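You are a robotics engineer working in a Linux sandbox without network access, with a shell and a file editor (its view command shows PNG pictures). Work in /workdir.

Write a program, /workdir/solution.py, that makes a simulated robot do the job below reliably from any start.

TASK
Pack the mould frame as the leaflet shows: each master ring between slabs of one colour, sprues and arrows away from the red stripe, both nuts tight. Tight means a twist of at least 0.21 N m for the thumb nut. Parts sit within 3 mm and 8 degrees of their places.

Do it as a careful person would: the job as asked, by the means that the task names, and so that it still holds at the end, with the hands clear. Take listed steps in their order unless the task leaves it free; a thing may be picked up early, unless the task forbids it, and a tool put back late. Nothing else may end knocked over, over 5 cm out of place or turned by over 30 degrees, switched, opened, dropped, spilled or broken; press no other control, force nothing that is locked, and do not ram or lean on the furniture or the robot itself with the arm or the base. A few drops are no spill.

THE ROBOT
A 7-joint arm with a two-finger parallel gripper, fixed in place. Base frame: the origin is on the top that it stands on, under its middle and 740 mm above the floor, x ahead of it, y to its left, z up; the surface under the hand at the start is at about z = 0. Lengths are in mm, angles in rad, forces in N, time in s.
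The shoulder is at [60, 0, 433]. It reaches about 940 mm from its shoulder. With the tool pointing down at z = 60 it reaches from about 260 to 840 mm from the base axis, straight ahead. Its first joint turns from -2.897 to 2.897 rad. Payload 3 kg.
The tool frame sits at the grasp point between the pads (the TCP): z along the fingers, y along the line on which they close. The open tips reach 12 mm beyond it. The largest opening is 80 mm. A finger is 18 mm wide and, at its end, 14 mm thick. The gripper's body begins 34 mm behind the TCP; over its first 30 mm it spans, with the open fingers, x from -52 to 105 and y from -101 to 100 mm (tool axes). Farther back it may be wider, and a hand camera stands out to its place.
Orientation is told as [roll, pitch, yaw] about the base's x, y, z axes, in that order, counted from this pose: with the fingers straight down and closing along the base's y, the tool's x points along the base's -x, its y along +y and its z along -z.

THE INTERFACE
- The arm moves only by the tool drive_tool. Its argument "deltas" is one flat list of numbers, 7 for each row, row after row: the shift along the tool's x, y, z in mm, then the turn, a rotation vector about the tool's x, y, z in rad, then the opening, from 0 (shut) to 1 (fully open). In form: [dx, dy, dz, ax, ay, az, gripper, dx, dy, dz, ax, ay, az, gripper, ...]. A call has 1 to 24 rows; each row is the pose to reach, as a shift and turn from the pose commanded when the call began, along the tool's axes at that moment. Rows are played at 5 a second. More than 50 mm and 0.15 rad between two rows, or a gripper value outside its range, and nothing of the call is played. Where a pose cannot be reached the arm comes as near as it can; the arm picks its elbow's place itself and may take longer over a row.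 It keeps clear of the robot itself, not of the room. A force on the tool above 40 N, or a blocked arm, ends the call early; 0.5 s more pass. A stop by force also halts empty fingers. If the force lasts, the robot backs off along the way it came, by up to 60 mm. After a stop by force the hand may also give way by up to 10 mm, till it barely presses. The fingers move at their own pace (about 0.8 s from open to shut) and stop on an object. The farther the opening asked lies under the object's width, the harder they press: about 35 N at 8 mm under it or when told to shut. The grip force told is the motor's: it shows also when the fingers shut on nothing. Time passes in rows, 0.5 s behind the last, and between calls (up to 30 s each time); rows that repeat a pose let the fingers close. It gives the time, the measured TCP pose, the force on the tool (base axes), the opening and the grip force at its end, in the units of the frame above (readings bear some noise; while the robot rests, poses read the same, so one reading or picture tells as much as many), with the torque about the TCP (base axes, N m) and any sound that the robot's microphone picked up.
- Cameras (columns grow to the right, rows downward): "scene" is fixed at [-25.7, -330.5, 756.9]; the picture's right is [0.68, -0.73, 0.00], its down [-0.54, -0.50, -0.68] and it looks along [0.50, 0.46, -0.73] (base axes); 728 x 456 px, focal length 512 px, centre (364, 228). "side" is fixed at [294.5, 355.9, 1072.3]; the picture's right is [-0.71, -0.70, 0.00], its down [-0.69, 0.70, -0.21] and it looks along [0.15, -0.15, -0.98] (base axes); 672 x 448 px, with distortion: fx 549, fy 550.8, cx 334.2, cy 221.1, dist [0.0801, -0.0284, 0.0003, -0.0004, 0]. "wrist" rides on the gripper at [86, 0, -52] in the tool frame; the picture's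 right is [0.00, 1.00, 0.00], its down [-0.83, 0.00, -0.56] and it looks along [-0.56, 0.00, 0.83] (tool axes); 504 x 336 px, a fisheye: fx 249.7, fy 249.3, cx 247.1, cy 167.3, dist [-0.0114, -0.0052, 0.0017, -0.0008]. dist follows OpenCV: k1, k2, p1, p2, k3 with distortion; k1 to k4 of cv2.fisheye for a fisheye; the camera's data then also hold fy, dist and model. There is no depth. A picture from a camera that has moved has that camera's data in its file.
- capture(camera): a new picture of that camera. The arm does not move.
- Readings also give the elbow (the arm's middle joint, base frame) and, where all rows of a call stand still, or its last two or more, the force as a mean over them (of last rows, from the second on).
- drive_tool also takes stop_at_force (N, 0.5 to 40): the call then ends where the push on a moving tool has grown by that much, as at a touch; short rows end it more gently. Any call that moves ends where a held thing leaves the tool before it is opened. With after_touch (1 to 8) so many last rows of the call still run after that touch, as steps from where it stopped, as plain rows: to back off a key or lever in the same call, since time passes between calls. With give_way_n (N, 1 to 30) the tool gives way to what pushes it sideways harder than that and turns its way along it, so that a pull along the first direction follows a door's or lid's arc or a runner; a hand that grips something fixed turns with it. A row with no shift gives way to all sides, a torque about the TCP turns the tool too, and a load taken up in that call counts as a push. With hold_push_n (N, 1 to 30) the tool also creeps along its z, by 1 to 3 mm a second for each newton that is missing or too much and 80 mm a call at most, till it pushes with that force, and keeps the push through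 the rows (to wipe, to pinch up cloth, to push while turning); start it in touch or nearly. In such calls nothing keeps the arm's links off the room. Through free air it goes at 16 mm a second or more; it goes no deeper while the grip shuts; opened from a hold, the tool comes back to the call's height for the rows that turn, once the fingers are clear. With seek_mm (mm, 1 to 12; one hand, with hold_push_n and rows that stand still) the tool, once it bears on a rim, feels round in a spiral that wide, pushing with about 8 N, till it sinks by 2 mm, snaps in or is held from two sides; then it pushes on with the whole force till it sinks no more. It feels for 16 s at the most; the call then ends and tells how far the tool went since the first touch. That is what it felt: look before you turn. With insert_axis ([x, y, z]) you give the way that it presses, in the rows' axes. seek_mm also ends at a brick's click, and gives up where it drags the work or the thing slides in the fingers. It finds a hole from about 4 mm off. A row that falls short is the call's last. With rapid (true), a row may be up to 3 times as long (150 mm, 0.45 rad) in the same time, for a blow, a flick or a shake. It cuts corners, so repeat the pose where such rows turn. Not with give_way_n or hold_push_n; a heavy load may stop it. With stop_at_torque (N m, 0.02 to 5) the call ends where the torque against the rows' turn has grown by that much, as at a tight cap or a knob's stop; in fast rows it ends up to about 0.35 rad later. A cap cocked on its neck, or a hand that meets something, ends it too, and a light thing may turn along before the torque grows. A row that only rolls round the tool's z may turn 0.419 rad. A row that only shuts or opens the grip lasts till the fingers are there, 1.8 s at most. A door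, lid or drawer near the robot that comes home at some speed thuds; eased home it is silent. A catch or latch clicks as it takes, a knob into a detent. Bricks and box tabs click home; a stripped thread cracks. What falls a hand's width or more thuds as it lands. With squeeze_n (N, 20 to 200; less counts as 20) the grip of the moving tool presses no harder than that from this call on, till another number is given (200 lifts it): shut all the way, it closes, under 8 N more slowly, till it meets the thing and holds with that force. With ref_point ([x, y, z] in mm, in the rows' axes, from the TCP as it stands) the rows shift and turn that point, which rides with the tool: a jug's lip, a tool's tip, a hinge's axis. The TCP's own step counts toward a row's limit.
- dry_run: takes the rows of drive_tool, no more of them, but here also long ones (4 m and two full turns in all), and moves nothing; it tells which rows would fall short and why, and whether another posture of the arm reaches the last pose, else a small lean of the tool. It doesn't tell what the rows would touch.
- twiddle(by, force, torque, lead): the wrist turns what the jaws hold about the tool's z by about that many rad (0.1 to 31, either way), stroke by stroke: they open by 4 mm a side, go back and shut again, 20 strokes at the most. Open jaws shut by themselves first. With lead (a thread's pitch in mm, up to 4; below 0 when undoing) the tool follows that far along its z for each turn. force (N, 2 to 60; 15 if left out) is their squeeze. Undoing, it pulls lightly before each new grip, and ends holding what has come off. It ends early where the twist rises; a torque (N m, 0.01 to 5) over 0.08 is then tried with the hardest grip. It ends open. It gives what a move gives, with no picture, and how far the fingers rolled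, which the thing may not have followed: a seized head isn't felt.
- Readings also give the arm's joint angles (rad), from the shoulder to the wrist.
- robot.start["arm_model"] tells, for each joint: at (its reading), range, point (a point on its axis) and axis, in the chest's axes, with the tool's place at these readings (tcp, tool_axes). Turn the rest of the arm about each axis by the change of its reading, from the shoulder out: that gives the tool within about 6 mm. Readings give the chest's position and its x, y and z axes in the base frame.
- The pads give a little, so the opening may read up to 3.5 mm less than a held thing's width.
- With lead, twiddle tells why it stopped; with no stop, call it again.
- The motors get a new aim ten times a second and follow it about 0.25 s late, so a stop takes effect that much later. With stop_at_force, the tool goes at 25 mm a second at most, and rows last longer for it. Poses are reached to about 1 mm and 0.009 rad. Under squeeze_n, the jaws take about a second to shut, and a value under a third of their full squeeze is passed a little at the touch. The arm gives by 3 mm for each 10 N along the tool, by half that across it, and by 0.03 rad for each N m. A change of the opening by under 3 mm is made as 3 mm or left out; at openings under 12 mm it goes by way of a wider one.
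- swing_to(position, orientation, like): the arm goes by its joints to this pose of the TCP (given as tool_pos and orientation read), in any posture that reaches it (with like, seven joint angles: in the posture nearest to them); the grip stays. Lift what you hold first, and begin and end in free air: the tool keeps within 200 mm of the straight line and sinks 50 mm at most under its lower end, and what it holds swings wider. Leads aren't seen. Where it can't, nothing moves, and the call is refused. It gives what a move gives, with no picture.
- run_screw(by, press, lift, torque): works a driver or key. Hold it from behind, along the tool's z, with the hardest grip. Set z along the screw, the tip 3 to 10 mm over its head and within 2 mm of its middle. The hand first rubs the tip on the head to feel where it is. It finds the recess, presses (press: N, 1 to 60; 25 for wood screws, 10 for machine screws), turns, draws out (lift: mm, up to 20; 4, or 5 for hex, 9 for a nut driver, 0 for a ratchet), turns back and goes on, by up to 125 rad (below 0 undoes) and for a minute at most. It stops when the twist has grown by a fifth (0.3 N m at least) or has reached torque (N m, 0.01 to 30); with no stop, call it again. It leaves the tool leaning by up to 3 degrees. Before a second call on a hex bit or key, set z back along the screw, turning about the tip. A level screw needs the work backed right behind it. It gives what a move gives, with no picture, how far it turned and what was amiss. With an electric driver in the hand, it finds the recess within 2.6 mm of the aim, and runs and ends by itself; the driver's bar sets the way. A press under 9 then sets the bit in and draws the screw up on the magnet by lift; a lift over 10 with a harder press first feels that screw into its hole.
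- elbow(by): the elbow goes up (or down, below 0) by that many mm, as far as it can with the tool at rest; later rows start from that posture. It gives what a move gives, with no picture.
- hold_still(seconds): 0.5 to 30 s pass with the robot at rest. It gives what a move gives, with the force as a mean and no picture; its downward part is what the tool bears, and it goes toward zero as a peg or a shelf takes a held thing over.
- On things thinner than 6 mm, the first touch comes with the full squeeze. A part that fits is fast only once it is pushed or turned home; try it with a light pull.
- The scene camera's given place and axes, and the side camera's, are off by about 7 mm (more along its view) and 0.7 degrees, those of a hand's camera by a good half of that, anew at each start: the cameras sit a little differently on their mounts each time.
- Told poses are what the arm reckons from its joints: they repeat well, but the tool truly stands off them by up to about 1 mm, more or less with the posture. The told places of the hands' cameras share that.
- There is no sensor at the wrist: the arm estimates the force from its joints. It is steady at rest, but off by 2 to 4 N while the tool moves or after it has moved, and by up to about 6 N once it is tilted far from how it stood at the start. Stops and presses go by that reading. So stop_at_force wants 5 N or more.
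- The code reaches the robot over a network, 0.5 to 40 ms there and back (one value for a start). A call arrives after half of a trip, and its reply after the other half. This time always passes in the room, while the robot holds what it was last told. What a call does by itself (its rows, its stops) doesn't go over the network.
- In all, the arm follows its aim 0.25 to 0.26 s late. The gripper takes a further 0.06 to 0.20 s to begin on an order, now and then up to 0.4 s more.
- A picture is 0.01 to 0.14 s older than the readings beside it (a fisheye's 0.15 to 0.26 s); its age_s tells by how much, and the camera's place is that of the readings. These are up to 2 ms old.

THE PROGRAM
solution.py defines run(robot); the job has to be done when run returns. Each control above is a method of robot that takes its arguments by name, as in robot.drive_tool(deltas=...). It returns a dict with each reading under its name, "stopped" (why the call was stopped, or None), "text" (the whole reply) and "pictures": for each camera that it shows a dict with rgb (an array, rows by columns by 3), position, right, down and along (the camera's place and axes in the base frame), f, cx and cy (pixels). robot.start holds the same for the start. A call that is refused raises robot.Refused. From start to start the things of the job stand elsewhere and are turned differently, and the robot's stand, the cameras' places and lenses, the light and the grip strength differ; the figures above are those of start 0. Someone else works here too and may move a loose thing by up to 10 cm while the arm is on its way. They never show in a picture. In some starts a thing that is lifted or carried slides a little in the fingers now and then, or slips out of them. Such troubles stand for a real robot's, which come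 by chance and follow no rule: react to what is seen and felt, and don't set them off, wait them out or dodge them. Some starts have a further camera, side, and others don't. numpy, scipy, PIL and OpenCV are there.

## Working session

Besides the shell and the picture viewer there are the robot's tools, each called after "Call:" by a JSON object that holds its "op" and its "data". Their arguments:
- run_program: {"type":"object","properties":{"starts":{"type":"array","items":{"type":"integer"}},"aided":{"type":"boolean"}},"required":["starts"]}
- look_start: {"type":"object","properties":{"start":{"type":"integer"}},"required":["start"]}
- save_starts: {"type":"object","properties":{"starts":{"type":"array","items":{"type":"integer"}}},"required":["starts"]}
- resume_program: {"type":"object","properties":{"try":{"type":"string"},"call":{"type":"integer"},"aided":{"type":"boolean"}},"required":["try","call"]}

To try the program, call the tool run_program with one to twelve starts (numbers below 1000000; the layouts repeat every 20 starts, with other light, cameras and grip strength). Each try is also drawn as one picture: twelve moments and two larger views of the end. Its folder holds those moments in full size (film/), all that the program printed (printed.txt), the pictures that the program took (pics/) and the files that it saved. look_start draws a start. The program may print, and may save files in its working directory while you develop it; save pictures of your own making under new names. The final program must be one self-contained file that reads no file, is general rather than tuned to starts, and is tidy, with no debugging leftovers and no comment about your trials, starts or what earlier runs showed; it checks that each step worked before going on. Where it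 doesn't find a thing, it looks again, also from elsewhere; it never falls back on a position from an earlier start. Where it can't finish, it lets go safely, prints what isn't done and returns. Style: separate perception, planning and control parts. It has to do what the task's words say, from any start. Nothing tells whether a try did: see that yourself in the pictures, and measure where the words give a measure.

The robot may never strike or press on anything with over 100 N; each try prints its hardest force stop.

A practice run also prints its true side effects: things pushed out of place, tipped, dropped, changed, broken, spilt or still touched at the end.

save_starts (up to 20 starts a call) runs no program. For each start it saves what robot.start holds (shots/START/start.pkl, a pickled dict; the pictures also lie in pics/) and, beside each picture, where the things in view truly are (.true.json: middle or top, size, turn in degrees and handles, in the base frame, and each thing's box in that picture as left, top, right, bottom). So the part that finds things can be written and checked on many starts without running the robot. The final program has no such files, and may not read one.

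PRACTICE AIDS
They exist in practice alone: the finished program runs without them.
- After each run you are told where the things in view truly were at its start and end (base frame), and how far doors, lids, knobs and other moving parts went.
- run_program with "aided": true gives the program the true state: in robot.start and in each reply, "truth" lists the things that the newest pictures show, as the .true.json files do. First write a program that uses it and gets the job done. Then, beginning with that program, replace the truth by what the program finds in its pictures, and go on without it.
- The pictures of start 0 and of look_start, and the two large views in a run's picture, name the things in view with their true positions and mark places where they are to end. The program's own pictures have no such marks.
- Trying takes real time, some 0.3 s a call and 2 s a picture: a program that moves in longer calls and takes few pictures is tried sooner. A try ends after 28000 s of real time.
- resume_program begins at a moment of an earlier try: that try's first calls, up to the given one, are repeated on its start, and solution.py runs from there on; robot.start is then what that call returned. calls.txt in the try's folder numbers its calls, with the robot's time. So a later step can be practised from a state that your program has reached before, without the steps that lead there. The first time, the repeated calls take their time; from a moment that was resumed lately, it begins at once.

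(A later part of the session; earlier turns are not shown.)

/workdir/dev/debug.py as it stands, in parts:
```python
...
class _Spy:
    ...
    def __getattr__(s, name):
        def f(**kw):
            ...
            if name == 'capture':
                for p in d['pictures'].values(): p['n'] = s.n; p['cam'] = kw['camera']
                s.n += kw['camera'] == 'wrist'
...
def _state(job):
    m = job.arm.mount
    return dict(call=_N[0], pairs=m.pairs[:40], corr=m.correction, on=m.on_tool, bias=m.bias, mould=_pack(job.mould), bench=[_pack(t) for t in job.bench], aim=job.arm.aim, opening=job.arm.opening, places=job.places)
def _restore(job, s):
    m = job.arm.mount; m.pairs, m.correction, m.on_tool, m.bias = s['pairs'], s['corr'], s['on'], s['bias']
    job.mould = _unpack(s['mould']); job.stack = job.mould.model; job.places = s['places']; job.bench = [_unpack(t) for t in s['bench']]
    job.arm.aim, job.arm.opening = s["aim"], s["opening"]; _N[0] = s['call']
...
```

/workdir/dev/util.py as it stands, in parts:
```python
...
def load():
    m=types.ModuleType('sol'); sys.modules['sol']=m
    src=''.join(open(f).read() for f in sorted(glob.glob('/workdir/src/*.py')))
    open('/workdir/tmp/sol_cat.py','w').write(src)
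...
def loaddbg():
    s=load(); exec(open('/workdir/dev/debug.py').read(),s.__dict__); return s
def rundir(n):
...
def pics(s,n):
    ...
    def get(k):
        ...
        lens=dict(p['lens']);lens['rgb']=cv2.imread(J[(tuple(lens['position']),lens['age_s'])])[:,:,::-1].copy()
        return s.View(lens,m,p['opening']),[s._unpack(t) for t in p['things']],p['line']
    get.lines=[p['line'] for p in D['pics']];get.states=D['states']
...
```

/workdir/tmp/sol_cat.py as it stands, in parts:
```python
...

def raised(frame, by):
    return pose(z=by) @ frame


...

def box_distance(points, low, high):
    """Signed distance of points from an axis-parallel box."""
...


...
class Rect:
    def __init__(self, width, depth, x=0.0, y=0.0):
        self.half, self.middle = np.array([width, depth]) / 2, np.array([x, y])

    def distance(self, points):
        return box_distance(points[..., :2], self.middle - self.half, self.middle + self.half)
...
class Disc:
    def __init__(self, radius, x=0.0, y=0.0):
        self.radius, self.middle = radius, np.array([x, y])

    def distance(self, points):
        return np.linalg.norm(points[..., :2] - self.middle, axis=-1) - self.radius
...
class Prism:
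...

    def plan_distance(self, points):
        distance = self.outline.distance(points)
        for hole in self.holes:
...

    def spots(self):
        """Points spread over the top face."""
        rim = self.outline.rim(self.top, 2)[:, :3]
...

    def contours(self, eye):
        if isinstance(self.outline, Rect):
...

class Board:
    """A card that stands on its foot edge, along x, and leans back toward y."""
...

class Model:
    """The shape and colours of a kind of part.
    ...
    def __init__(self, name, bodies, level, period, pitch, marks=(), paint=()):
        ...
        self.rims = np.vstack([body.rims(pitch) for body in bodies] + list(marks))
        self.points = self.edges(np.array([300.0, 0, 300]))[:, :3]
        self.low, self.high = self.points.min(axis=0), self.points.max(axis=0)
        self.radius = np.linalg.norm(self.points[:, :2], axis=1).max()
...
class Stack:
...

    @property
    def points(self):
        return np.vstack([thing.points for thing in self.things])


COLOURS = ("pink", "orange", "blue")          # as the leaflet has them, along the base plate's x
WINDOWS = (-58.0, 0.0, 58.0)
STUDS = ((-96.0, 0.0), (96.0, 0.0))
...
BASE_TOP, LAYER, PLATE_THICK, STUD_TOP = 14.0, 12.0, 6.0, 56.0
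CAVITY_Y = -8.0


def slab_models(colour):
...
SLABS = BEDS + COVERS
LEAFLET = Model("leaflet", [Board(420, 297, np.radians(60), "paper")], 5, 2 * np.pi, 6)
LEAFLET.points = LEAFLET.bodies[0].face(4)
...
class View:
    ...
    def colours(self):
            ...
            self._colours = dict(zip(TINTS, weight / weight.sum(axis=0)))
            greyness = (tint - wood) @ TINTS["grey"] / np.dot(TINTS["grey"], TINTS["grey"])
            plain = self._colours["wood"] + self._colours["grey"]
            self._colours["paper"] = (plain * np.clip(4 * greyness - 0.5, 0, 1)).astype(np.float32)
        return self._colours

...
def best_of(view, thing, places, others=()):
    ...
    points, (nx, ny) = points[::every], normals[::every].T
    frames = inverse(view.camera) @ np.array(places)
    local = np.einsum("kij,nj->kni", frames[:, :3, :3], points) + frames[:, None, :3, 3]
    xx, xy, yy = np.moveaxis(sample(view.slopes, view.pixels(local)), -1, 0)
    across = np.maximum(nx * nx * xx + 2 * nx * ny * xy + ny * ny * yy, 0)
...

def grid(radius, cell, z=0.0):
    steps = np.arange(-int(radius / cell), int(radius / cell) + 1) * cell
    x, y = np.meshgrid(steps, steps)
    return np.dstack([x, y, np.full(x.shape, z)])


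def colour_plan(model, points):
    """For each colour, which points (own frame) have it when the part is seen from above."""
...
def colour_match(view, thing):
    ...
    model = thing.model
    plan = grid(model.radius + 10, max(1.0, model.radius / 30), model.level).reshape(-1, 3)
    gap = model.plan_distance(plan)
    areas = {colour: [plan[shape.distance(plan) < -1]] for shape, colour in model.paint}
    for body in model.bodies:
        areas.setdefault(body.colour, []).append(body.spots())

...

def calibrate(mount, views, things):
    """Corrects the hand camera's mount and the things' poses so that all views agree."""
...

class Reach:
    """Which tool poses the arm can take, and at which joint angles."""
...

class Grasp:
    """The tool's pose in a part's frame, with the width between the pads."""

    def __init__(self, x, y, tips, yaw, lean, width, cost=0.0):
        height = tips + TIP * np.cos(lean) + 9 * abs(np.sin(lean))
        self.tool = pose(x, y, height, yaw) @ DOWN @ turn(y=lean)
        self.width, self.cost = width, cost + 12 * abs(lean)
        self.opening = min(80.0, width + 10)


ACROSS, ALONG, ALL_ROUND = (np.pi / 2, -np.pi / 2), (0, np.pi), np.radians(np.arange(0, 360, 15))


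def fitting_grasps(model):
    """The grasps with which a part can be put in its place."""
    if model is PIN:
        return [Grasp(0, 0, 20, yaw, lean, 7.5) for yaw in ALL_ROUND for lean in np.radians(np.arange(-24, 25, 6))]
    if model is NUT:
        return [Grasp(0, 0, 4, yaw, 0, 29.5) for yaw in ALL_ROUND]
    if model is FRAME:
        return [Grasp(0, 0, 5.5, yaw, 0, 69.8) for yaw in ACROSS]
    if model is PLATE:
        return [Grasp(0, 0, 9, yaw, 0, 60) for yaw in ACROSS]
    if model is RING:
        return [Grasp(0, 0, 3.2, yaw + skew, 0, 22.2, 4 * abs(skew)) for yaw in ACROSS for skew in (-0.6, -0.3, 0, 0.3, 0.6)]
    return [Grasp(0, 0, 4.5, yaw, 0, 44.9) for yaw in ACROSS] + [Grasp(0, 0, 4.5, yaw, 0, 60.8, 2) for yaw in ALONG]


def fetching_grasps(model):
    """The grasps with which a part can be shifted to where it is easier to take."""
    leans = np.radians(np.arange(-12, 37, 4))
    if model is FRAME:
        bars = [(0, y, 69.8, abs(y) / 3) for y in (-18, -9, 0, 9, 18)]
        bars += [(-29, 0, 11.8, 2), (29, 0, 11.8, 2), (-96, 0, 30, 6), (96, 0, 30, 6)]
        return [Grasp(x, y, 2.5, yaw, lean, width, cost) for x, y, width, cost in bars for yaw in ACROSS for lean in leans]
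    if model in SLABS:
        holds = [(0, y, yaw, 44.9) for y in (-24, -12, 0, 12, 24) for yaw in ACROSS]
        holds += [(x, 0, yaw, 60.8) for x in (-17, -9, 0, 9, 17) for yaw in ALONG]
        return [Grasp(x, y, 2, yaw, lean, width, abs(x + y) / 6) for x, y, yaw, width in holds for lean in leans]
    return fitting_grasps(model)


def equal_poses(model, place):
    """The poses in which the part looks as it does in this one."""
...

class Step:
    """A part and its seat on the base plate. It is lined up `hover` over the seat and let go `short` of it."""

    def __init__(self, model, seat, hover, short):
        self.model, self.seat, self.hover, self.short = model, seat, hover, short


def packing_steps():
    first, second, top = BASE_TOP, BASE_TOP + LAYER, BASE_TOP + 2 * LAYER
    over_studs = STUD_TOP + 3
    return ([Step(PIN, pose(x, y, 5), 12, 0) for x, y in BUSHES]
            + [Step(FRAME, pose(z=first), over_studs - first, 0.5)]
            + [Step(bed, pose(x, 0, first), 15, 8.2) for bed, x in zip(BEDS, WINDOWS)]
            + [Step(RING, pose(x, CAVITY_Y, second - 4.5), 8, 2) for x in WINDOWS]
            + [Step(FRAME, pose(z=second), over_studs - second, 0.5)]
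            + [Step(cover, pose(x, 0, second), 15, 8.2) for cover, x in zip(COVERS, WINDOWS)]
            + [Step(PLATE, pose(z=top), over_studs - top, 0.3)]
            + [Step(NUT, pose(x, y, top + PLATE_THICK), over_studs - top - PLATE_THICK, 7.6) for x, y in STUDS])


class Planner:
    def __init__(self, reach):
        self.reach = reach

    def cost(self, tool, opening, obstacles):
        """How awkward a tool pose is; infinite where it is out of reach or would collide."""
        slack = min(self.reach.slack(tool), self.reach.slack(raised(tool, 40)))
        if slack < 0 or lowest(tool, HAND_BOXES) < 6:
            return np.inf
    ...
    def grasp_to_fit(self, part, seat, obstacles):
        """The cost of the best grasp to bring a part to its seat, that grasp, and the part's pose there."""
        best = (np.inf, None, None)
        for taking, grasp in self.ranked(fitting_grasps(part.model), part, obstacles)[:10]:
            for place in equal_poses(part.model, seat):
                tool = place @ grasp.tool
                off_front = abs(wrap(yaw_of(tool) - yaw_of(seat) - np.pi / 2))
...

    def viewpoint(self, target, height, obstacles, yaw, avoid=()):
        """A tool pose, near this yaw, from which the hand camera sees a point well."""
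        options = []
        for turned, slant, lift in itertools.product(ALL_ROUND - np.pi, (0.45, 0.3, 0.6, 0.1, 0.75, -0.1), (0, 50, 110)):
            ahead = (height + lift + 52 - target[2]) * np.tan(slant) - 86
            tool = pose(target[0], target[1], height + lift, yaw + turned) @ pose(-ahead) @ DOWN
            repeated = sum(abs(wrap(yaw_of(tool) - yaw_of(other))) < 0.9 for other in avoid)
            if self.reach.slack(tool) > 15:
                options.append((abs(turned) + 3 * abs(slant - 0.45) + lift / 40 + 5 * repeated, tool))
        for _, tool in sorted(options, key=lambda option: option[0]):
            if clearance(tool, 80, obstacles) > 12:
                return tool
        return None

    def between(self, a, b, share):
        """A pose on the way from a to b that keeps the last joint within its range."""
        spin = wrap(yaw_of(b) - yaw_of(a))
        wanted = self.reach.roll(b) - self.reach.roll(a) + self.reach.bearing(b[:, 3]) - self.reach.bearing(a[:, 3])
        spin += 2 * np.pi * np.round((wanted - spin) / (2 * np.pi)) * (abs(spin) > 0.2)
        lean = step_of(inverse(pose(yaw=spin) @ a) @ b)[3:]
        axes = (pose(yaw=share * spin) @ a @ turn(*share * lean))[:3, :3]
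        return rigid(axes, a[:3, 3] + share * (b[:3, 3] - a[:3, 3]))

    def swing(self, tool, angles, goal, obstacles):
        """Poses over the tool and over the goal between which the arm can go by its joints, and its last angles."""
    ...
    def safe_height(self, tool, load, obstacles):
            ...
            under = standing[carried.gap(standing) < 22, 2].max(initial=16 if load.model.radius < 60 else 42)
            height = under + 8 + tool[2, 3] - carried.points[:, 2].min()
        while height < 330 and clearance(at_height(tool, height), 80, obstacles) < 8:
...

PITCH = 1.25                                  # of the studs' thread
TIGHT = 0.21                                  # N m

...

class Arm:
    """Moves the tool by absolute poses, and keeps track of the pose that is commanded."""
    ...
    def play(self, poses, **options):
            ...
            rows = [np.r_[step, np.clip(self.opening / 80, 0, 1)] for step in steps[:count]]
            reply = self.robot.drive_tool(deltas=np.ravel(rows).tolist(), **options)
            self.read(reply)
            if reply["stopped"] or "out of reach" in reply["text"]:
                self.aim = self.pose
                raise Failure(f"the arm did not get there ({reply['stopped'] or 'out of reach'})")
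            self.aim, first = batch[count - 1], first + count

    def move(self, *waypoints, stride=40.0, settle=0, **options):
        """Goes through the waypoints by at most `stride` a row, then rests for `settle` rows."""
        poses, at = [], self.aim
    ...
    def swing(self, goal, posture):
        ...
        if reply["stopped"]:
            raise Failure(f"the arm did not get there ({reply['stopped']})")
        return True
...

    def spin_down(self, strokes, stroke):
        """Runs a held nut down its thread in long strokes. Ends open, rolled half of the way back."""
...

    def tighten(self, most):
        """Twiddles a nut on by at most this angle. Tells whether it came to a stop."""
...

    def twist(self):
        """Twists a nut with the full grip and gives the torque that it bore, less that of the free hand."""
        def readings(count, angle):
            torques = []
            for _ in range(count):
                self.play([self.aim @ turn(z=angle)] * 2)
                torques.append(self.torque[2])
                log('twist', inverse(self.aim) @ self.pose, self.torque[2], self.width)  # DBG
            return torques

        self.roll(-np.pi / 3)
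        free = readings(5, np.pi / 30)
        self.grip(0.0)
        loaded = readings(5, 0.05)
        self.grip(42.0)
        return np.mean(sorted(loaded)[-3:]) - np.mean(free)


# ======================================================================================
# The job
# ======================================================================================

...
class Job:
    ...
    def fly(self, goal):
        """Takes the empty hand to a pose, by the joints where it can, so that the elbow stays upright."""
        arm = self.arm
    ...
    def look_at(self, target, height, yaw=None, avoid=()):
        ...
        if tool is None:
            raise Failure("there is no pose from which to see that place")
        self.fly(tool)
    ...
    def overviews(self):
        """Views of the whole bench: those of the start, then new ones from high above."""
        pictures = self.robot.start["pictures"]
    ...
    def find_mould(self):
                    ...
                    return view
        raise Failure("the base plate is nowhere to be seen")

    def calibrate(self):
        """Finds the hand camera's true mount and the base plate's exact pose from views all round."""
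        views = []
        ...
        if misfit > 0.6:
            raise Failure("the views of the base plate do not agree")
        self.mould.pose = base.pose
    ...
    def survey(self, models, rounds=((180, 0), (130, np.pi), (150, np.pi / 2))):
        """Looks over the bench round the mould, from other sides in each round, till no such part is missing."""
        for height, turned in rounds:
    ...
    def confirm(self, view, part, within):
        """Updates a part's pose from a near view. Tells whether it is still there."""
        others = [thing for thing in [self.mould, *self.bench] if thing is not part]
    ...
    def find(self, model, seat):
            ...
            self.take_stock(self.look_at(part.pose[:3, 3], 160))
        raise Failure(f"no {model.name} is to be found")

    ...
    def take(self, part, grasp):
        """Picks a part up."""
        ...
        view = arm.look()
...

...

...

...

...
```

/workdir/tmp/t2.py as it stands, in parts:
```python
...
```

```bash
cd /workdir && cp -r src tmp/src_v2 && python3 - <<'E'
def sub(p,a,b,cnt=1):
    s=open(p).read();assert a in s,(p,a);open(p,'w').write(s.replace(a,b) if cnt==0 else s.replace(a,b,cnt))
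def between(p,a,b,new):
    s=open(p).read();i=s.index(a);j=s.index(b,i) if b else len(s);open(p,'w').write(s[:i]+new+s[j:])
open('dev/ed.py','w').write('''def sub(p,a,b,cnt=1):
    s=open(p).read();assert a in s,(p,a);open(p,'w').write(s.replace(a,b) if cnt==0 else s.replace(a,b,cnt))
def between(p,a,b,new):
    s=open(p).read();i=s.index(a);j=s.index(b,i) if b else len(s);open(p,'w').write(s[:i]+new+s[j:])
H,M,P,L,C,J=['/workdir/src/'+n+'.py' for n in ('00_head','10_models','20_perception','30_planning','40_control','50_job')]
''')
H,M,P,L,C,J=['/workdir/src/'+n+'.py' for n in ('00_head','10_models','20_perception','30_planning','40_control','50_job')]
# ---- models
between(M,'class Board:','class Model:','')
between(M,'LEAFLET = Model(','\nTIP =','''LEAFLET, LEAFLET_LEAN = Rect(420, 297, 0, 148.5), turn(x=np.radians(60))   # it stands on its foot edge
''')
sub(M,'''        self.points = self.edges(np.array([300.0, 0, 300]))[:, :3]
''','''        self.points = np.vstack([self.edges(np.array([300.0, 0, 300]))[:, :3]] + [body.spots(9) for body in bodies])
''')
between(M,'''    def spots(self):
        """Points spread''','    def contours','''    def spots(self, pitch):
        """Points spread over the top face."""
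        points = grid(self.outline.reach, pitch, self.top).reshape(-1, 3) + [*self.outline.middle, 0]
        return points[self.plan_distance(points) < -0.3]

''')
sub(M,'''    def spots(self):
        return np.linspace(self.a, self.b, int(self.length) + 2)[1:-1]''','''    def spots(self, pitch):
        return np.linspace(self.a, self.b, int(self.length / pitch) + 2)[1:-1]''')
sub(M,'''        self.half, self.middle = np.array([width, depth]) / 2, np.array([x, y])
''','''        self.half, self.middle = np.array([width, depth]) / 2, np.array([x, y])
        self.reach = self.half.max()
''')
sub(M,'''        self.radius, self.middle = radius, np.array([x, y])
''','''        self.radius, self.middle = radius, np.array([x, y])
        self.reach = radius
''')
between(P,'def grid(','def colour_plan','')
sub(H,'def box_distance(','''def grid(radius, cell, z=0.0):
    steps = np.arange(-int(radius / cell), int(radius / cell) + 1) * cell
    x, y = np.meshgrid(steps, steps)
    return np.dstack([x, y, np.full(x.shape, z)])


def box_distance(''')
sub(H,'def raised(','''def carry_each(frames, points):
    """The points as each of many poses carries them."""
    return points @ frames[:, :3, :3].transpose(0, 2, 1) + frames[:, None, :3, 3]


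def raised(''')
# ---- perception
between(P,'            greyness = ','        return self._colours','')
sub(P,'''    plan = grid(model.radius + 10, max(1.0, model.radius / 30), model.level).reshape(-1, 3)
''','''    cell = max(1.0, model.radius / 30)
    plan = grid(model.radius + 10, cell, model.level).reshape(-1, 3)
''')
sub(P,'body.spots())','body.spots(cell))')
sub(P,'''    frames = inverse(view.camera) @ np.array(places)
    local = np.einsum("kij,nj->kni", frames[:, :3, :3], points) + frames[:, None, :3, 3]
''','''    local = carry_each(inverse(view.camera) @ np.array(places), points)
''')
sub(P,'def calibrate(','''def find_leaflet(view, base):
    """Points on the leaflet that stands behind the base plate: its rim is paler than the bench beside it."""
    rim = LEAFLET.rim(0, 14)
    rim = rim[rim[:, 1] < 100]
    out = np.cross(rim[:, 3:], (0, 0, 1))
    options = itertools.product(range(-120, 121, 4), range(120, 300, 3), (-0.04, -0.02, 0, 0.02, 0.04))
    places = np.array([base @ pose(x, y, 0, yaw) for x, y, yaw in options])

    def paleness(points):
        return np.log(sample(view.image[..., 2], view.project(carry_each(places, points))) + 4)

    inside = np.maximum(*(paleness(carry(LEAFLET_LEAN, rim[:, :3] - gap * out)) for gap in (3, 6)))
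    outside = np.maximum(*(paleness(carry(LEAFLET_LEAN, rim[:, :3]) + gap * out) for gap in (4, 12)))
    contrast = np.clip(inside - outside, -0.2, 0.2).mean(axis=1)
    if contrast.max() < 0.13:
        return np.zeros((0, 3))
    place = places[contrast > 0.93 * contrast.max()].mean(axis=0)
    log('leaflet', inverse(base) @ place, contrast.max())  # DBG
    card = Prism(LEAFLET, 0, 4, "paper")
    return carry(place @ LEAFLET_LEAN, np.vstack([card.rims(5)[:, :3], card.spots(8)]))


def find_in_hand(view, part, others):
    """Finds a held part that may have slid down between the fingers."""
    firm = (0.5, 0.5, 0.3, 0.003, 0.006, 0.02)
    unmoved = refine(view, part, firm, others, pivot=view.tool)
    slid = [refine(view, Thing(part.model, raised(part.pose, -depth)), (0.3, 0.5, 2, *firm[3:]), others, pivot=view.tool)
            for depth in np.arange(1, min(part.model.high[2], 20), 2.0)]
    best = max(slid, key=lambda thing: thing.support)
    log('inhand', inverse(part.pose) @ unmoved.pose, unmoved.support, inverse(part.pose) @ best.pose, best.support, 'SLID' * (best.support > unmoved.support + 0.1))  # DBG
    return best if best.support > unmoved.support + 0.1 else unmoved


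def calibrate(''')
sub(P,"'SLID' * (best.support > unmoved.support + 0.1)","'SLID' * int(best.support > unmoved.support + 0.1)")
# ---- planning
sub(L,'''class Reach:''','''def lean_of(tool):
    """The rotation vector that tips the fingers from straight down to where they point."""
    return unit(np.cross((0, 0, -1), tool[:3, 2])) * (np.pi - tilt_of(tool))


def heading_of(tool):
    """The tool's yaw without its lean."""
    return yaw_of(turn(*-lean_of(tool)) @ tool)


class Reach:''')
between(L,'    def between(','    def swing(','''    def between(self, a, b, share):
        """A pose on the way from a to b that keeps the last joint within its range."""
        spin = wrap(heading_of(b) - heading_of(a))
        wanted = self.reach.roll(b) - self.reach.roll(a) + self.reach.bearing(b[:, 3]) - self.reach.bearing(a[:, 3])
        spin += 2 * np.pi * np.round((wanted - spin) / (2 * np.pi)) * (abs(spin) > 0.2)
        axes = turn(*(1 - share) * lean_of(a) + share * lean_of(b)) @ pose(yaw=heading_of(a) + share * spin) @ DOWN
        return rigid(axes[:3, :3], a[:3, 3] + share * (b[:3, 3] - a[:3, 3]))

''')
between(L,'    def viewpoint(','    def between(','''    def viewpoint(self, target, height, obstacles, yaw, avoid=()):
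        """A tool pose, near this yaw but not near those to avoid, from which the hand camera sees a point well."""
        options = []
        slants = (0.45, 0.3, 0.6, 0.1, 0.75, -0.1)
        for turned, slant, aside, lift in itertools.product(ALL_ROUND - np.pi, slants, (0, -0.5, 0.5), (0, 50, 110, 180)):
            eye = height + lift + 52 - target[2]
            tool = pose(*target[:2], height + lift, yaw + turned) @ pose(86 - eye * np.tan(slant), eye * aside) @ DOWN
            repeated = sum(abs(wrap(yaw + turned - yaw_of(other))) < 1.3 for other in avoid)
            options.append((abs(turned) + 3 * abs(slant - 0.45) + 4 * abs(aside) + lift / 40 + 8 * repeated, tool))
        for _, tool in sorted(options, key=lambda option: option[0]):
            if self.reach.slack(tool) > 15 and clearance(tool, 80, obstacles) > 12:
                return tool
        return None

''')
between(L,'class Grasp:','def equal_poses','''class Grasp:
    """The tool's pose in a part's frame, with the width between the pads. `tips` is their height."""

    def __init__(self, x, y, tips, yaw, lean, width, cost=0.0, spare=10.0):
        height = tips + TIP * np.cos(lean) + 9 * abs(np.sin(lean))
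        self.tool = pose(x, y, height, yaw) @ DOWN @ turn(y=lean)
        self.width, self.cost = width, cost + 12 * abs(lean)
        self.opening = min(80.0, width + spare)


ACROSS, ALONG, ALL_ROUND = (np.pi / 2, -np.pi / 2), (0, np.pi), np.radians(np.arange(0, 360, 15))


def fitting_grasps(model):
    """The grasps with which a part can be put in its place."""
    if model is PIN:
        return [Grasp(0, 0, 18, yaw, lean, 7.5) for yaw in ALL_ROUND for lean in np.radians(np.arange(-24, 25, 6))]
    if model is NUT:
        return [Grasp(0, 0, 4, yaw, 0, 29.5) for yaw in ALL_ROUND]
    if model is FRAME:
        return [Grasp(0, 0, 2, yaw, 0, 69.8) for yaw in ACROSS]
    if model is PLATE:
        return [Grasp(0, 0, 9, yaw, 0, 60) for yaw in ACROSS]
    if model is RING:
        return [Grasp(0, 0, 1.8, yaw + skew, 0, 22.2, 4 * abs(skew)) for yaw in ACROSS for skew in (-0.6, -0.3, 0, 0.3, 0.6)]
    return [Grasp(0, 0, 4, yaw, 0, 44.9) for yaw in ACROSS] + [Grasp(0, 0, 4, yaw, 0, 60.8, 2) for yaw in ALONG]


def fetching_grasps(model):
    """The grasps with which a part can be shifted to where it is easier to take."""
    if model is PIN:
        return []
    if model is NUT:
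        holds = [(0, 0, tips, yaw, 29.5, tips / 2, 10) for yaw in ALL_ROUND for tips in (4, 10)]
    elif model is FRAME:
        bars = [(0, y, 69.8, abs(y) / 3) for y in (-18, -9, 0, 9, 18)]
        bars += [(-29, 0, 11.8, 2), (29, 0, 11.8, 2), (-96, 0, 30, 6), (96, 0, 30, 6)]
        holds = [(x, y, 2, yaw, width, cost, 10) for x, y, width, cost in bars for yaw in ACROSS]
    elif model is PLATE:
        holds = [(0, 0, 9, yaw, 60, 0, 10) for yaw in ACROSS] + [(0, 0, 9, yaw, 13, 2, 10) for yaw in ALONG]
    elif model is RING:
        holds = [(0, 0, 1.8, yaw + skew, 22.2, abs(skew), 8) for yaw in ACROSS for skew in np.linspace(-0.75, 0.75, 7)]
        holds += [(0, 12.7, 1.2, yaw, 47.6, 3, 8) for yaw in ALONG] + [(0, 29, 1.2, yaw, 8, 5, 10) for yaw in ACROSS]
    else:
        sides = [(0, y, yaw, 44.9) for y in (-24, -12, 0, 12, 24) for yaw in ACROSS]
        sides += [(x, 0, yaw, 60.8) for x in (-17, -9, 0, 9, 17) for yaw in ALONG]
        holds = [(x, y, tips, yaw + skew, width, abs(x + y) / 6 + tips + 25 * abs(skew), 10 + 40 * abs(skew))
                 for x, y, yaw, width in sides for tips, skew in ((2, 0), (7, 0), (2, -0.25), (2, 0.25))]
    leans = np.radians(np.arange(-20, 41, 5))
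    return [Grasp(x, y, tips, yaw, lean, *rest) for x, y, tips, yaw, *rest in holds for lean in leans]


''')
between(L,'class Step:','class Planner','''class Step:
    """A part and its seat on the base plate.

    Counted from the seat, the part is lined up at `hover` and comes to rest at `rest`,
    and the finger tips have to stay over `rim`.
    """

    def __init__(self, model, seat, hover, rim, rest=0.0):
        self.model, self.seat, self.hover, self.rim, self.rest = model, seat, hover, rim, rest


def packing_steps():
    first, second, top = BASE_TOP, BASE_TOP + LAYER, BASE_TOP + 2 * LAYER
    over_studs, thread = STUD_TOP + 3, 6 * PITCH
    return ([Step(PIN, pose(x, y, 5, -0.7 * np.sign(x)), 12, 9) for x, y in BUSHES]
            + [Step(FRAME, pose(z=first), over_studs - first, 0)]
            + [Step(bed, pose(x, 0, first), 15, LAYER) for bed, x in zip(BEDS, WINDOWS)]
            + [Step(RING, pose(x, CAVITY_Y, second - 4.5), 8, 4.5) for x in WINDOWS]
            + [Step(FRAME, pose(z=second), over_studs - second, 4.5)]
            + [Step(cover, pose(x, 0, second), 15, LAYER) for cover, x in zip(COVERS, WINDOWS)]
            + [Step(PLATE, pose(z=top), over_studs - top, 0)]
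            + [Step(NUT, pose(x, y, top + PLATE_THICK), over_studs - top - PLATE_THICK, 0, thread) for x, y in STUDS])


''')
sub(M,'CAVITY_Y = -8.0\n','CAVITY_Y = -8.0\nPITCH = 1.25                                  # of the studs\' thread\n')
sub(C,'PITCH = 1.25                                  # of the studs\' thread\n','')
sub(L,'''        if slack < 0 or lowest(tool, HAND_BOXES) < 6:''','''        if slack < 0 or lowest(tool, HAND_BOXES) < 6 or lowest(tool, finger_boxes(opening)) < 0.5:''')
sub(L,'height = under + 8 +','height = under + 12 +')
# ---- control
sub(C,'''                raise Failure(f"the arm did not get there ({reply['stopped'] or 'out of reach'})")
''','''                raise Failure(reply["stopped"] or "a pose is out of reach")
''')
sub(C,'''            raise Failure(f"the arm did not get there ({reply['stopped']})")''','''            raise Failure(reply["stopped"])''')
sub(C,'''            self.aim, first = batch[count - 1], first + count
''','''            self.aim, first = batch[count - 1], first + count
            if self.opening == 0 and self.width < 2:
                raise Failure("the fingers are empty")
''')
between(C,'    def tighten(',None,'''    def twist(self):
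        """Turns a nut on by a stroke. Gives the torque that it bears at the end, less that of the free hand."""
        def torques(count):
            readings = []
            for _ in range(count):
                self.play([self.aim @ turn(z=np.radians(3))] * 2)
                readings.append(self.torque[2])
            log('twist', np.array(readings), self.width)  # DBG
            return readings

        self.roll(np.radians(-140))
        free = torques(5)
        self.grip(0.0)
        self.roll(np.radians(125))
        loaded = torques(10)
        self.grip(38.0)
        self.roll(np.radians(-30))
        return np.mean(sorted(loaded)[-3:]) - np.mean(free)


''')
E
grep -n "paper\|LEAFLET" src/*.py | cut -c1-120
```

```text
src/10_models.py:227:LEAFLET, LEAFLET_LEAN = Rect(420, 297, 0, 148.5), turn(x=np.radians(60))   # it stands on its foot 
src/20_perception.py:323:    rim = LEAFLET.rim(0, 14)
src/20_perception.py:332:    inside = np.maximum(*(paleness(carry(LEAFLET_LEAN, rim[:, :3] - gap * out)) for gap in (3, 
src/20_perception.py:333:    outside = np.maximum(*(paleness(carry(LEAFLET_LEAN, rim[:, :3]) + gap * out) for gap in (4,
src/20_perception.py:339:    card = Prism(LEAFLET, 0, 4, "paper")
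src/20_perception.py:340:    return carry(place @ LEAFLET_LEAN, np.vstack([card.rims(5)[:, :3], card.spots(8)]))
src/50_job.py:5:STOCK = {LEAFLET: 1, PLATE: 1, FRAME: 2, HOLDER: 1, **{slab: 1 for slab in SLABS}, NUT: 2, RING: 3}
src/50_job.py:68:                    self.take_stock(view, [LEAFLET, PLATE, FRAME])
src/50_job.py:100:                    free = all(other.gap(thing.points).min() > -4 for other in [self.mould, *self.benc
```

```bash
cd /workdir && cat > src/50_job.py <<'E'
# ======================================================================================
# The job
# ======================================================================================

STOCK = {PLATE: 1, FRAME: 2, HOLDER: 1, **{slab: 1 for slab in SLABS}, NUT: 2, RING: 3, PIN: 2}
STEADY = (0.6, 0.6, 0.6, 0.003, 0.003, 0.004)  # how far the mould may seem off its known pose


class Job:
    def __init__(self, robot):
        self.robot = robot
        self.reach = Reach(robot.start)
        self.planner = Planner(self.reach)
        self.arm = Arm(robot, self.planner)
        self.stack = Stack(Thing(BASE, np.eye(4)))
        self.mould = None                     # the stack at its pose
        self.loose = []                       # the things round it
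        self.leaflet = np.zeros((0, 3))
        self.places = []                      # where things have lain: these points are on the bench
        self.load = None                      # the part in the hand, with its pose in the tool frame
        self.source = None                    # that part as it lay

    # ---------------------------------------------------------------------------- moving

    def known(self, but=None):
        return [thing for thing in [self.mould, *self.loose] if thing and thing is not but]

    def obstacles(self, but=None):
        return np.vstack([STAND, self.leaflet] + [thing.points for thing in self.known(but)])

    def travel(self, goal):
        self.arm.move(*self.planner.route(self.arm.aim, goal, self.load, self.obstacles()), settle=3)

    def fly(self, goal):
        """Takes the empty hand to a pose, by the joints where it can, so that the elbow stays upright."""
        arm = self.arm
        plan = self.planner.swing(arm.aim, arm.angles, goal, self.obstacles())
        if plan:
            arm.move(plan[0])
            arm.swing(*plan[1:])
        arm.opening = 80.0
        self.travel(goal)

    def look_at(self, target, height, yaw=None, avoid=()):
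        yaw = yaw_of(self.arm.aim) if yaw is None else yaw
        tool = self.planner.viewpoint(target, height, self.obstacles(), yaw, avoid)
        if tool is None:
            raise Failure("there is no pose from which to see that place")
        self.fly(tool)
        return self.arm.look()

    # --------------------------------------------------------------------------- finding

    def overviews(self):
        """Views of the whole bench: those of the start, then new ones from high above."""
        pictures = self.robot.start["pictures"]
        yield self.arm.view_of(pictures["wrist"])
        yield from (View(picture) for name, picture in pictures.items() if name != "wrist")
        for bearing in (0, 0.8, -0.8, 1.6, -1.6):
            self.fly(pose(*self.reach.shoulder[:2], 330, bearing) @ pose(450) @ DOWN)
            yield self.arm.look()
            yield View(self.robot.capture(camera="scene")["pictures"]["scene"])

    def find_mould(self):
        """Finds the base plate. Gives a view of it from above."""
        for overview in self.overviews():
            for rough in detect(overview, BASE, self.reach.shoulder, 750):
                self.arm.move(at_height(self.arm.aim, max(self.arm.aim[2, 3], 300)))
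                view = self.look_at(carry(rough.pose, (0, 70, 0)), 290, yaw_of(rough.pose) + np.pi / 2)
                for base in detect(view, BASE, rough.pose[:, 3], 100):
                    self.mould = Thing(self.stack, base.pose)
                    return view
        raise Failure("the base plate is nowhere to be seen")

    def calibrate(self):
        """Finds the hand camera's true mount and the base plate's exact pose from views all round."""
        views = []
        for yaw, height, y in ((0, 200, 0), (0, 90, 0), (-1, 110, 0), (1.2, 110, 0), (2.1, 100, -10), (np.pi, 90, -25)):
            tool = self.mould.pose @ pose(0, y, height, np.pi / 2 + yaw) @ DOWN
            if self.reach.slack(tool) > 5 and clearance(tool, 80, self.obstacles()) > 15:
                self.fly(tool)
                views.append(self.arm.look())
        base = Thing(BASE, self.mould.pose)
        misfit = calibrate(self.arm.mount, views, [base])
        log('calib', len(views), misfit, self.arm.mount.correction, base.pose, pic=(views[1], [base]))  # DBG
        if misfit > 0.6:
            raise Failure("the views of the base plate do not agree")
        self.mould.pose = base.pose

    def loose_ones(self, model):
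        return [thing for thing in self.loose if thing.model is model]

    def missing(self, model):
        return max(0, STOCK[model] - len(self.loose_ones(model)) - len(self.stack.of(model)))

    def take_stock(self, view):
        """Notes the parts that a view shows lying on the bench and that are not known yet."""
        eye = view.camera[:3, 3]
        middle = eye[:2] - 0.45 * eye[2] * view.tool[:2, 0]
        for model in STOCK:
            if model is PIN or not self.missing(model):
                continue
            for thing in detect(view, model, middle, 1.1 * eye[2], self.missing(model), self.known()):
                free = all(other.gap(thing.points).min() > -4 for other in self.known())
                if free and (self.missing(thing.model) or thing.model in SLABS):
                    self.loose.append(thing)
                    self.places.append(thing.pose[:2, 3])
                    if model is HOLDER and self.missing(PIN):
                        self.loose += [Thing(PIN, thing.pose @ pose(x, 0, 4)) for x in (-30, 30)]
                    log('stock', thing.model.name, thing.pose, thing.support, colour_match(view, thing))  # DBG
        log('survey', pic=(view, self.loose or [self.mould]))  # DBG

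    def survey(self, models, rounds=((180, 0), (130, np.pi), (150, np.pi / 2))):
        """Looks over the bench round the mould, from other sides in each round, till no such part is missing."""
        for height, turned in rounds:
            for x, y in ((-240, 70), (-240, -130), (0, -140), (240, -90), (240, 110), (0, 130)):
                if any(self.missing(model) for model in models):
                    yaw = yaw_of(self.mould.pose) + np.pi / 2 + turned
                    self.take_stock(self.look_at(carry(self.mould.pose, (x, y, 0)), height, yaw))

    def search(self, model, near):
        """Looks from several sides for a part that has got away: on the bench, else on or against other things."""
        views = []
        while self.missing(model) and len(views) < 3:
            views.append(self.look_at(near * [1, 1, 0], 140, avoid=[view.tool for view in views]))
            self.take_stock(views[-1])
        if self.missing(model):
            self.loose += find_stray(views, model, near, self.known())

    def confirm(self, view, part, within):
        """Updates a part's pose from a near view. Tells whether it is still there."""
        others = self.known(part)
        if within < 5 or not part.lies_flat:
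            found = [locate(view, part, min(within, 4), 0.04, others)]
            log('confirm', part.model.name, inverse(part.pose) @ found[0].pose, found[0].support, colour_match(view, found[0]), pic=(view, found))  # DBG
            found = [thing for thing in found if thing.support + colour_match(view, thing) / 3 > 0.45]
        else:
            found = detect(view, part.model, part.pose[:, 3], within, 1, others)
            log('confirm', part.model.name, [(t.model.name, _fmt(inverse(part.pose) @ t.pose), _fmt(t.support), _fmt(colour_match(view, t))) for t in found], pic=(view, found or [part]))  # DBG
        if found and found[0].model is part.model:
            part.pose = found[0].pose
            return True
        gone = [part] + (self.loose_ones(HOLDER) + self.loose_ones(PIN)) * (part.model is PIN)
        self.loose = [thing for thing in self.loose if thing not in gone] + found[:1]
        return False

    def find(self, model, seat):
        """A loose part of this kind, just seen from near."""
        for _ in range(4):
            if not self.loose_ones(model):
                self.survey([model])
            plans = [(self.planner.grasp_to_fit(t, seat, self.obstacles(t)), t) for t in self.loose_ones(model)]
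            if not plans:
                break
            (_, grasp, _), part = min(plans, key=lambda plan: plan[0][0])
            view = self.look_at(part.pose[:3, 3], 90, yaw_of(part.pose @ grasp.tool) if grasp else None)
            if self.confirm(view, part, 40):
                return part
            self.search(model, part.pose[:3, 3])
        raise Failure(f"no {model.name} is to be found")

    # -------------------------------------------------------------------------- handling

    def take(self, part, grasp):
        """Picks a part up."""
        def over(height):
            return part.pose @ raised(grasp.tool, height)

        arm = self.arm
        arm.opening = grasp.opening
        self.travel(at_height(over(25), max(over(25)[2, 3], min(arm.aim[2, 3], 90))))
        arm.move(over(25), stride=5, settle=3, stop_at_force=12)
        if not self.confirm(arm.look(), part, 2.5):
            raise Failure(f"the {part.model.name} is gone from its place")
        arm.move(over(20), over(0), stride=5, settle=2, stop_at_force=10)
        arm.grip(0.0)
        if not grasp.width - 5 < arm.width < grasp.opening - 5:
            raise Failure(f"the fingers missed the {part.model.name}")
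        view = arm.look()
        model = part.model
        if model in SLABS:
            model = squashed(model, abs(grasp.tool[0, 1]) > 0.7, arm.width)
        seen = refine(view, Thing(model, part.pose), (0.6, 1, 0.2, 0.003, 0.003, 0.02), self.known(part), pivot=view.tool)
        log('shut', arm.width, inverse(view.tool) @ seen.pose @ grasp.tool, seen.support, pic=(view, [seen]))  # DBG
        self.load, self.source = Thing(model, inverse(view.tool) @ seen.pose), part
        self.loose.remove(part)
        arm.move(raised(arm.aim, 20), stride=10)

    def check_load(self):
        """Takes a picture and updates from it how the load sits in the fingers. Gives the view and the part."""
        view = self.arm.look()
        part = find_in_hand(view, Thing(self.load.model, view.tool @ self.load.pose), [self.mould])
        self.load.pose = inverse(view.tool) @ part.pose
        return view, part

    def let_go(self):
        self.load = None
        if self.arm.opening == 0:
            self.arm.grip(min(80.0, self.arm.width + 8))

    def put_down(self, place):
        """Sets the load down beside the mould."""
        arm = self.arm
        self.travel(raised(place, 22) @ inverse(self.load.pose))
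        self.check_load()
        tool = place @ inverse(self.load.pose)
        arm.move(raised(tool, 12), stride=5)
        arm.sink(raised(tool, 0.3))
        self.loose.append(Thing(self.source.model, place))
        self.let_go()
        arm.move(raised(arm.aim, 30), stride=15)

    def line_up(self, step, place):
        """Brings the load over its place on the base plate. Gives the tool's pose with the load at that place."""
        arm, load = self.arm, self.load
        self.travel(raised(self.mould.pose @ place, step.hover + 9) @ inverse(load.pose))
        for _ in range(3):
            view, part = self.check_load()
            mould = refine(view, self.mould, STEADY, [part], pivot=self.mould.pose @ place)
            seat = pose(*(mould.pose @ place - self.mould.pose @ place)[:3, 3]) @ self.mould.pose @ place
            goal = (mould.pose @ place if load.model.radius > 60 else seat) @ inverse(load.pose)
            log('align', inverse(raised(goal, step.hover + 9)) @ view.tool, 'mould', inverse(self.mould.pose @ place) @ mould.pose @ place, mould.support, pic=(view, [part, mould]))  # DBG
            arm.come_down_to(raised(goal, step.hover), load.model.radius * bool(load.model.period))
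            if apart(goal, view.tool) < 1.5:
                break
        return goal

    def insert(self, step, place):
        """Lowers the load into its place, as far as the fingers can follow."""
        arm = self.arm
        for _ in range(3):
            tool = self.line_up(step, place)
            tips = lowest(tool, finger_boxes(arm.width)) - (tool @ self.load.pose)[2, 3]
            left = arm.sink(raised(tool, max(step.rest + 0.2, step.rim + 0.8 - tips)))
            log('sunk', left, arm.force)  # DBG
            if left < 1.8:
                return
            arm.move(raised(tool, step.hover), stride=6)
        raise Failure(f"the {step.model.name} does not go in")

    def press_home(self, step):
        """Presses a slab down with the finger tips till it is flush with its frame."""
        arm = self.arm
        flush = pose(*carry(self.mould.pose @ step.seat, (0, 0, LAYER + TIP)), yaw_of(arm.aim)) @ DOWN
        arm.move(raised(flush, 20), stride=10)
        arm.grip(14.0)
        arm.move(raised(flush, 10), stride=5)
        for height in np.arange(7.5, -3, -2.5):
            arm.play([raised(flush, height)] * 2)
            if arm.lag() > 4:
                break
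        proud = arm.pose[2, 3] - flush[2, 3]
        log('pressed', proud, arm.force)  # DBG
        if proud > 1.8:
            raise Failure(f"the {step.model.name} stands proud")

    def sits(self, step, avoid=()):
        """Whether the camera shows the part in its seat."""
        part = Thing(step.model, self.mould.pose @ step.seat)
        view = self.look_at(part.pose[:3, 3], 100, avoid=avoid)
        mould = refine(view, self.mould, STEADY, [part], pivot=part.pose)
        part = refine(view, Thing(step.model, mould.pose @ step.seat), (1, 1, 0.3, 0.005, 0.005, 0.05), [mould])
        off = inverse(mould.pose @ step.seat) @ part.pose
        log('placed', off, part.support, colour_match(view, part), pic=(view, [part, mould]))  # DBG
        return part.support > 0.5 and np.linalg.norm(off[:3, 3]) < 2.5

    def screw_on(self, step):
        """Puts the held nut on its stud and runs it down till it is tight."""
        arm, stroke = self.arm, np.radians(300)
        stud = (self.mould.pose @ step.seat)[:3, 3]
        yaw = self.reach.bearing(stud) + self.reach.roll_middle + stroke / 2
        spun = yaw - yaw_of(self.mould.pose @ step.seat @ inverse(self.load.pose))
        self.insert(step, step.seat @ pose(yaw=spun))
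        arm.play([pose(*arm.aim[:2, 3], arm.aim[2, 3] - 1.9, yaw_of(arm.aim)) @ DOWN] * 2)
        log('preload', arm.lag(), arm.force)  # DBG
        self.load = None
        turns = np.arange(stroke, step.rest / PITCH * 2 * np.pi, stroke) / (2 * np.pi)
        arm.spin_down(stroke, stud[2] + step.rest - PITCH * turns + NUT_GRIP + TIP)
        firm = 0
        for _ in range(16):
            torque = arm.twist()
            log('torque', torque)  # DBG
            firm += torque >= TIGHT
            if firm == 2:
                return
        raise Impasse("the nut does not get tight")

    def bring(self, step):
        """Finds the step's part and puts it in its seat. A part that lies badly is laid somewhere else first."""
        seat = self.mould.pose @ step.seat
        for _ in range(3):
            part = self.find(step.model, seat)
            _, grasp, place = self.planner.grasp_to_fit(part, seat, self.obstacles(part))
            if grasp:
                break
            plan = self.planner.grasp_to_fetch(part, seat, self.obstacles(part), cv2.convexHull(np.float32(self.places)))
            if plan is None:
                break
            log('fetch', plan[0].tool, part.pose, plan[1])  # DBG
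            self.take(part, plan[0])
            self.put_down(plan[1])
        if grasp is None:
            raise Failure(f"the hand cannot get at the {step.model.name}")
        log('grasp', _, grasp.tool)  # DBG
        self.take(part, grasp)
        if step.model is NUT:
            self.screw_on(step)
        else:
            self.insert(step, inverse(self.mould.pose) @ place)
            self.let_go()
        if step.model in SLABS:
            self.press_home(step)
        self.arm.move(raised(self.arm.aim, 25), stride=13)
        if not self.sits(step):
            raise Failure(f"the {step.model.name} does not sit in its place")

    def free_hand(self):
        """Puts back what the hand still holds, and lifts it clear."""
        arm = self.arm
        log('recover', arm.width, arm.pose, pic=(arm.look(), [Thing(self.load.model, arm.pose @ self.load.pose)] if self.load else [self.mould]))  # DBG
        if self.load and arm.width > 2:
            arm.move(raised(arm.aim, 10), stride=5)
            self.put_down(self.source.pose)
        else:
            self.let_go()
            arm.move(raised(arm.aim, 30), stride=15)

    def recover(self, step):
        """Finds out where the part has got to after a failure. Tells whether that is its seat."""
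        last = self.arm.pose
        self.free_hand()
        if self.missing(step.model) and apart(last, self.mould.pose @ step.seat) < 60 and self.sits(step, [last]):
            return True
        self.search(step.model, last[:3, 3])
        return False

    def fit(self, step):
        for attempt in range(7):
            try:
                if not (attempt and self.recover(step)):
                    self.bring(step)
                self.stack.things.append(Thing(step.model, step.seat))
                return
            except Failure as failure:
                log('FAIL', failure)  # DBG
                print(f"{step.model.name}: {failure}")
        raise Impasse(f"the {step.model.name} could not be fitted")

    def prepare(self):
        view = self.find_mould()
        self.leaflet = find_leaflet(view, self.mould.pose)
        self.calibrate()
        self.leaflet = find_leaflet(view, self.mould.pose)
        self.take_stock(view)
        self.survey(STOCK, [(180, 0)])


def run(robot):
    job, steps = Job(robot), packing_steps()
    try:
        job.prepare()
        while steps:
            job.fit(steps[0])
            steps.pop(0)
        print("The mould frame is packed and both nuts are tight.")
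    except (Failure, Impasse) as failure:
        print(f"Stopped: {failure}. Not done: {', '.join(step.model.name for step in steps)}.")
    try:
        job.free_hand()
        job.arm.move(at_height(job.arm.aim, max(job.arm.aim[2, 3], 180)))
    except Failure as failure:
        print(f"The hand could not be drawn back: {failure}.")
E
python3 - <<'E'
import sys;sys.path.insert(0,'/workdir/dev')
from ed import *
sub(C,'''class Arm:''','''class Impasse(Exception):
    """The job cannot go on."""


class Arm:''')
sub(C,'''            reply = self.robot.drive_tool(deltas=np.ravel(rows).tolist(), **options)
''','''            try:
                reply = self.robot.drive_tool(deltas=np.ravel(rows).tolist(), **options)
            except self.robot.Refused as refusal:
                raise Failure(f"a move was refused: {refusal}") from refusal
''')
between(C,'    def spin_down(','    def twist(','''    def spin_down(self, stroke, heights):
        """Runs a held nut down in long strokes, going to the next height after each. Ends open, half rolled back."""
        for height in heights:
            if self.opening:
                self.roll(-stroke / 2)
                self.opening = 0.0
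                self.play([self.aim])
            self.roll(stroke)
            log('stroke', self.lag(), self.force, self.torque, self.width, self.angles)  # DBG
            self.opening = 38.0
            self.play([self.aim])
            self.play([at_height(self.aim, height)])
            self.roll(-stroke / 2)

''')
sub(L,'''        return [Grasp(0, 0, 4, yaw, 0, 29.5) for yaw in ALL_ROUND]''','''        return [Grasp(0, 0, NUT_GRIP, yaw, 0, 29.5) for yaw in ALL_ROUND]''')
sub(L,'''np.radians(np.arange(0, 360, 15))
''','''np.radians(np.arange(0, 360, 15))
NUT_GRIP = 4.0                                # the height of the finger tips on a nut
''')
sub(L,'''        best = (np.inf, None, None)
''','''        best = (np.inf, None, None)
        if tilt_of(part.pose) > 0.01:
            return best
''')
sub(P,'''    def plan_distance(self, points):
        return self.model.plan_distance(''','''    @property
    def lies_flat(self):
        """Whether it lies on the bench itself."""
        return tilt_of(self.pose) < 0.01 and self.pose[2, 3] < 1.5

    def plan_distance(self, points):
        return self.model.plan_distance(''')
sub(P,"return best if best.support > unmoved.support + 0.1 else unmoved","return best if best.support > max(unmoved.support + 0.1, 0.4) else unmoved")
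sub(P,'def calibrate(','''def find_stray(views, model, near, known):
    return []


def calibrate(''')
sub('/workdir/dev/debug.py','job.bench','job.loose',0)
sub('/workdir/dev/debug.py','places=job.places)','places=job.places, leaflet=job.leaflet.astype(np.float32))')
sub('/workdir/dev/debug.py',"job.places = s['places'];","job.places = s['places']; job.leaflet = s.get('leaflet', job.leaflet);")
sub('/workdir/dev/debug.py',"for t in s['bench']]","for t in s['bench'] if t[0] != 'leaflet']")
sub('/workdir/dev/util.py',"for t in p['things']]","for t in p['things'] if t[0]!='leaflet']")
E
cat > tmp/t3.py <<'E'
import sys,time,itertools;sys.path.insert(0,'dev');sys.path.insert(0,'tmp')
from dbg1 import *
for k in range(12):
    g=pics(s,f'21_{k}');v,_,_=g(0);v1,T,_=g(1);v.mount=v1.mount;t=time.time()
    s._LOG.clear();s.find_leaflet(v,T[0].pose);print(k,s._LOG[-1],'%.1f'%(time.time()-t),end=' ')
    j=job(f'21_{k}',0);old=j.loose;j.loose=[];t=time.time();j.take_stock(v)
    print(len(j.loose),'%.0fs'%(time.time()-t),[(a.model.name,round(d,1)) for a in j.loose for d in [min([s.apart(a.pose,b.pose)+20*abs(s.wrap(s.yaw_of(a.pose)-s.yaw_of(b.pose),a.model.period or 1e-3)) for b in old if b.model is a.model]+[99]).item()] if d>3.5])
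E
python3 tmp/t3.py
```

```text
0 0 0s leaflet [-0.62 197.77 0.00|0 0 -11] 0.19 0.5 13 14s []
1 33 0s leaflet [24.40 194.40 -0.00|0 0 -8] 0.20 0.4 14 16s [('master ring', 3.6), ('master ring', 3.7)]
2 35 0s leaflet [43.50 191.25 0.00|0 0 -28] 0.20 0.4 14 16s []
3 32 0s leaflet [1.09 198.82 0.00|0 0 5] 0.19 0.4 13 15s []
4 36 0s leaflet [0.33 198.25 0.00|0 0 2] 0.20 0.4 Traceback (most recent call last):
  File "/workdir/tmp/t3.py", line 7, in <module>
    print(len(j.loose),'%.0fs'%(time.time()-t),[(a.model.name,round(d,1)) for a in j.loose for d in [min([s.apart(a.pose,b.pose)+20*abs(s.wrap(s.yaw_of(a.pose)-s.yaw_of(b.pose),a.model.period or 1e-3)) for b in old if b.model is a.model]+[99]).item()] if d>3.5])
                                                                                                     ^^^^^^^^^^^^^^^^^^^^^^^^^^^^^^^^^^^^^^^^^^^^^^^^^^^^^^^^^^^^^^^^^^^^^^^^^^^^^^^^^^^^^^^^^^^^^^^^^^^^^^^^^^^^^^^^^^^^^^^^^^^^^^^^^^^^^^^^^^^^^^^^^^^
AttributeError: 'int' object has no attribute 'item'
```

```bash
cd /workdir && sed -i 's/+\[99\]).item()/+[np.float64(99)]).item()/; s/for k in range(12)/for k in range(4,12)/' tmp/t3.py && python3 tmp/t3.py
```

```text
4 0 0s leaflet [0.33 198.25 0.00|0 0 2] 0.20 0.6 12 15s [('blue cover', 99.0)]
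5 32 0s leaflet [8.00 193.29 0.00|0 0 6] 0.20 0.4 14 13s [('blue bed', 7.1)]
6 32 0s leaflet [-0.57 197.57 0.00|0 0 -6] 0.19 0.5 13 15s [('blue cover', 99.0), ('thumb nut', 12.4)]
7 33 0s leaflet [1.00 198.00 0.00|0 0 0] 0.19 0.5 12 15s [('master ring', 4.8)]
8 33 0s leaflet [38.22 190.33 -0.00|0 0 2] 0.20 0.4 13 14s [('master ring', 5.2)]
9 33 0s leaflet [-0.40 199.80 0.00|0 0 -4] 0.20 0.4 13 16s []
10 32 0s leaflet [-0.00 198.50 0.00|0 0 -0] 0.20 0.4 13 15s []
11 32 0s leaflet [0.29 198.86 0.00|0 0 0] 0.20 0.5 12 15s [('master ring', 4.1)]
```

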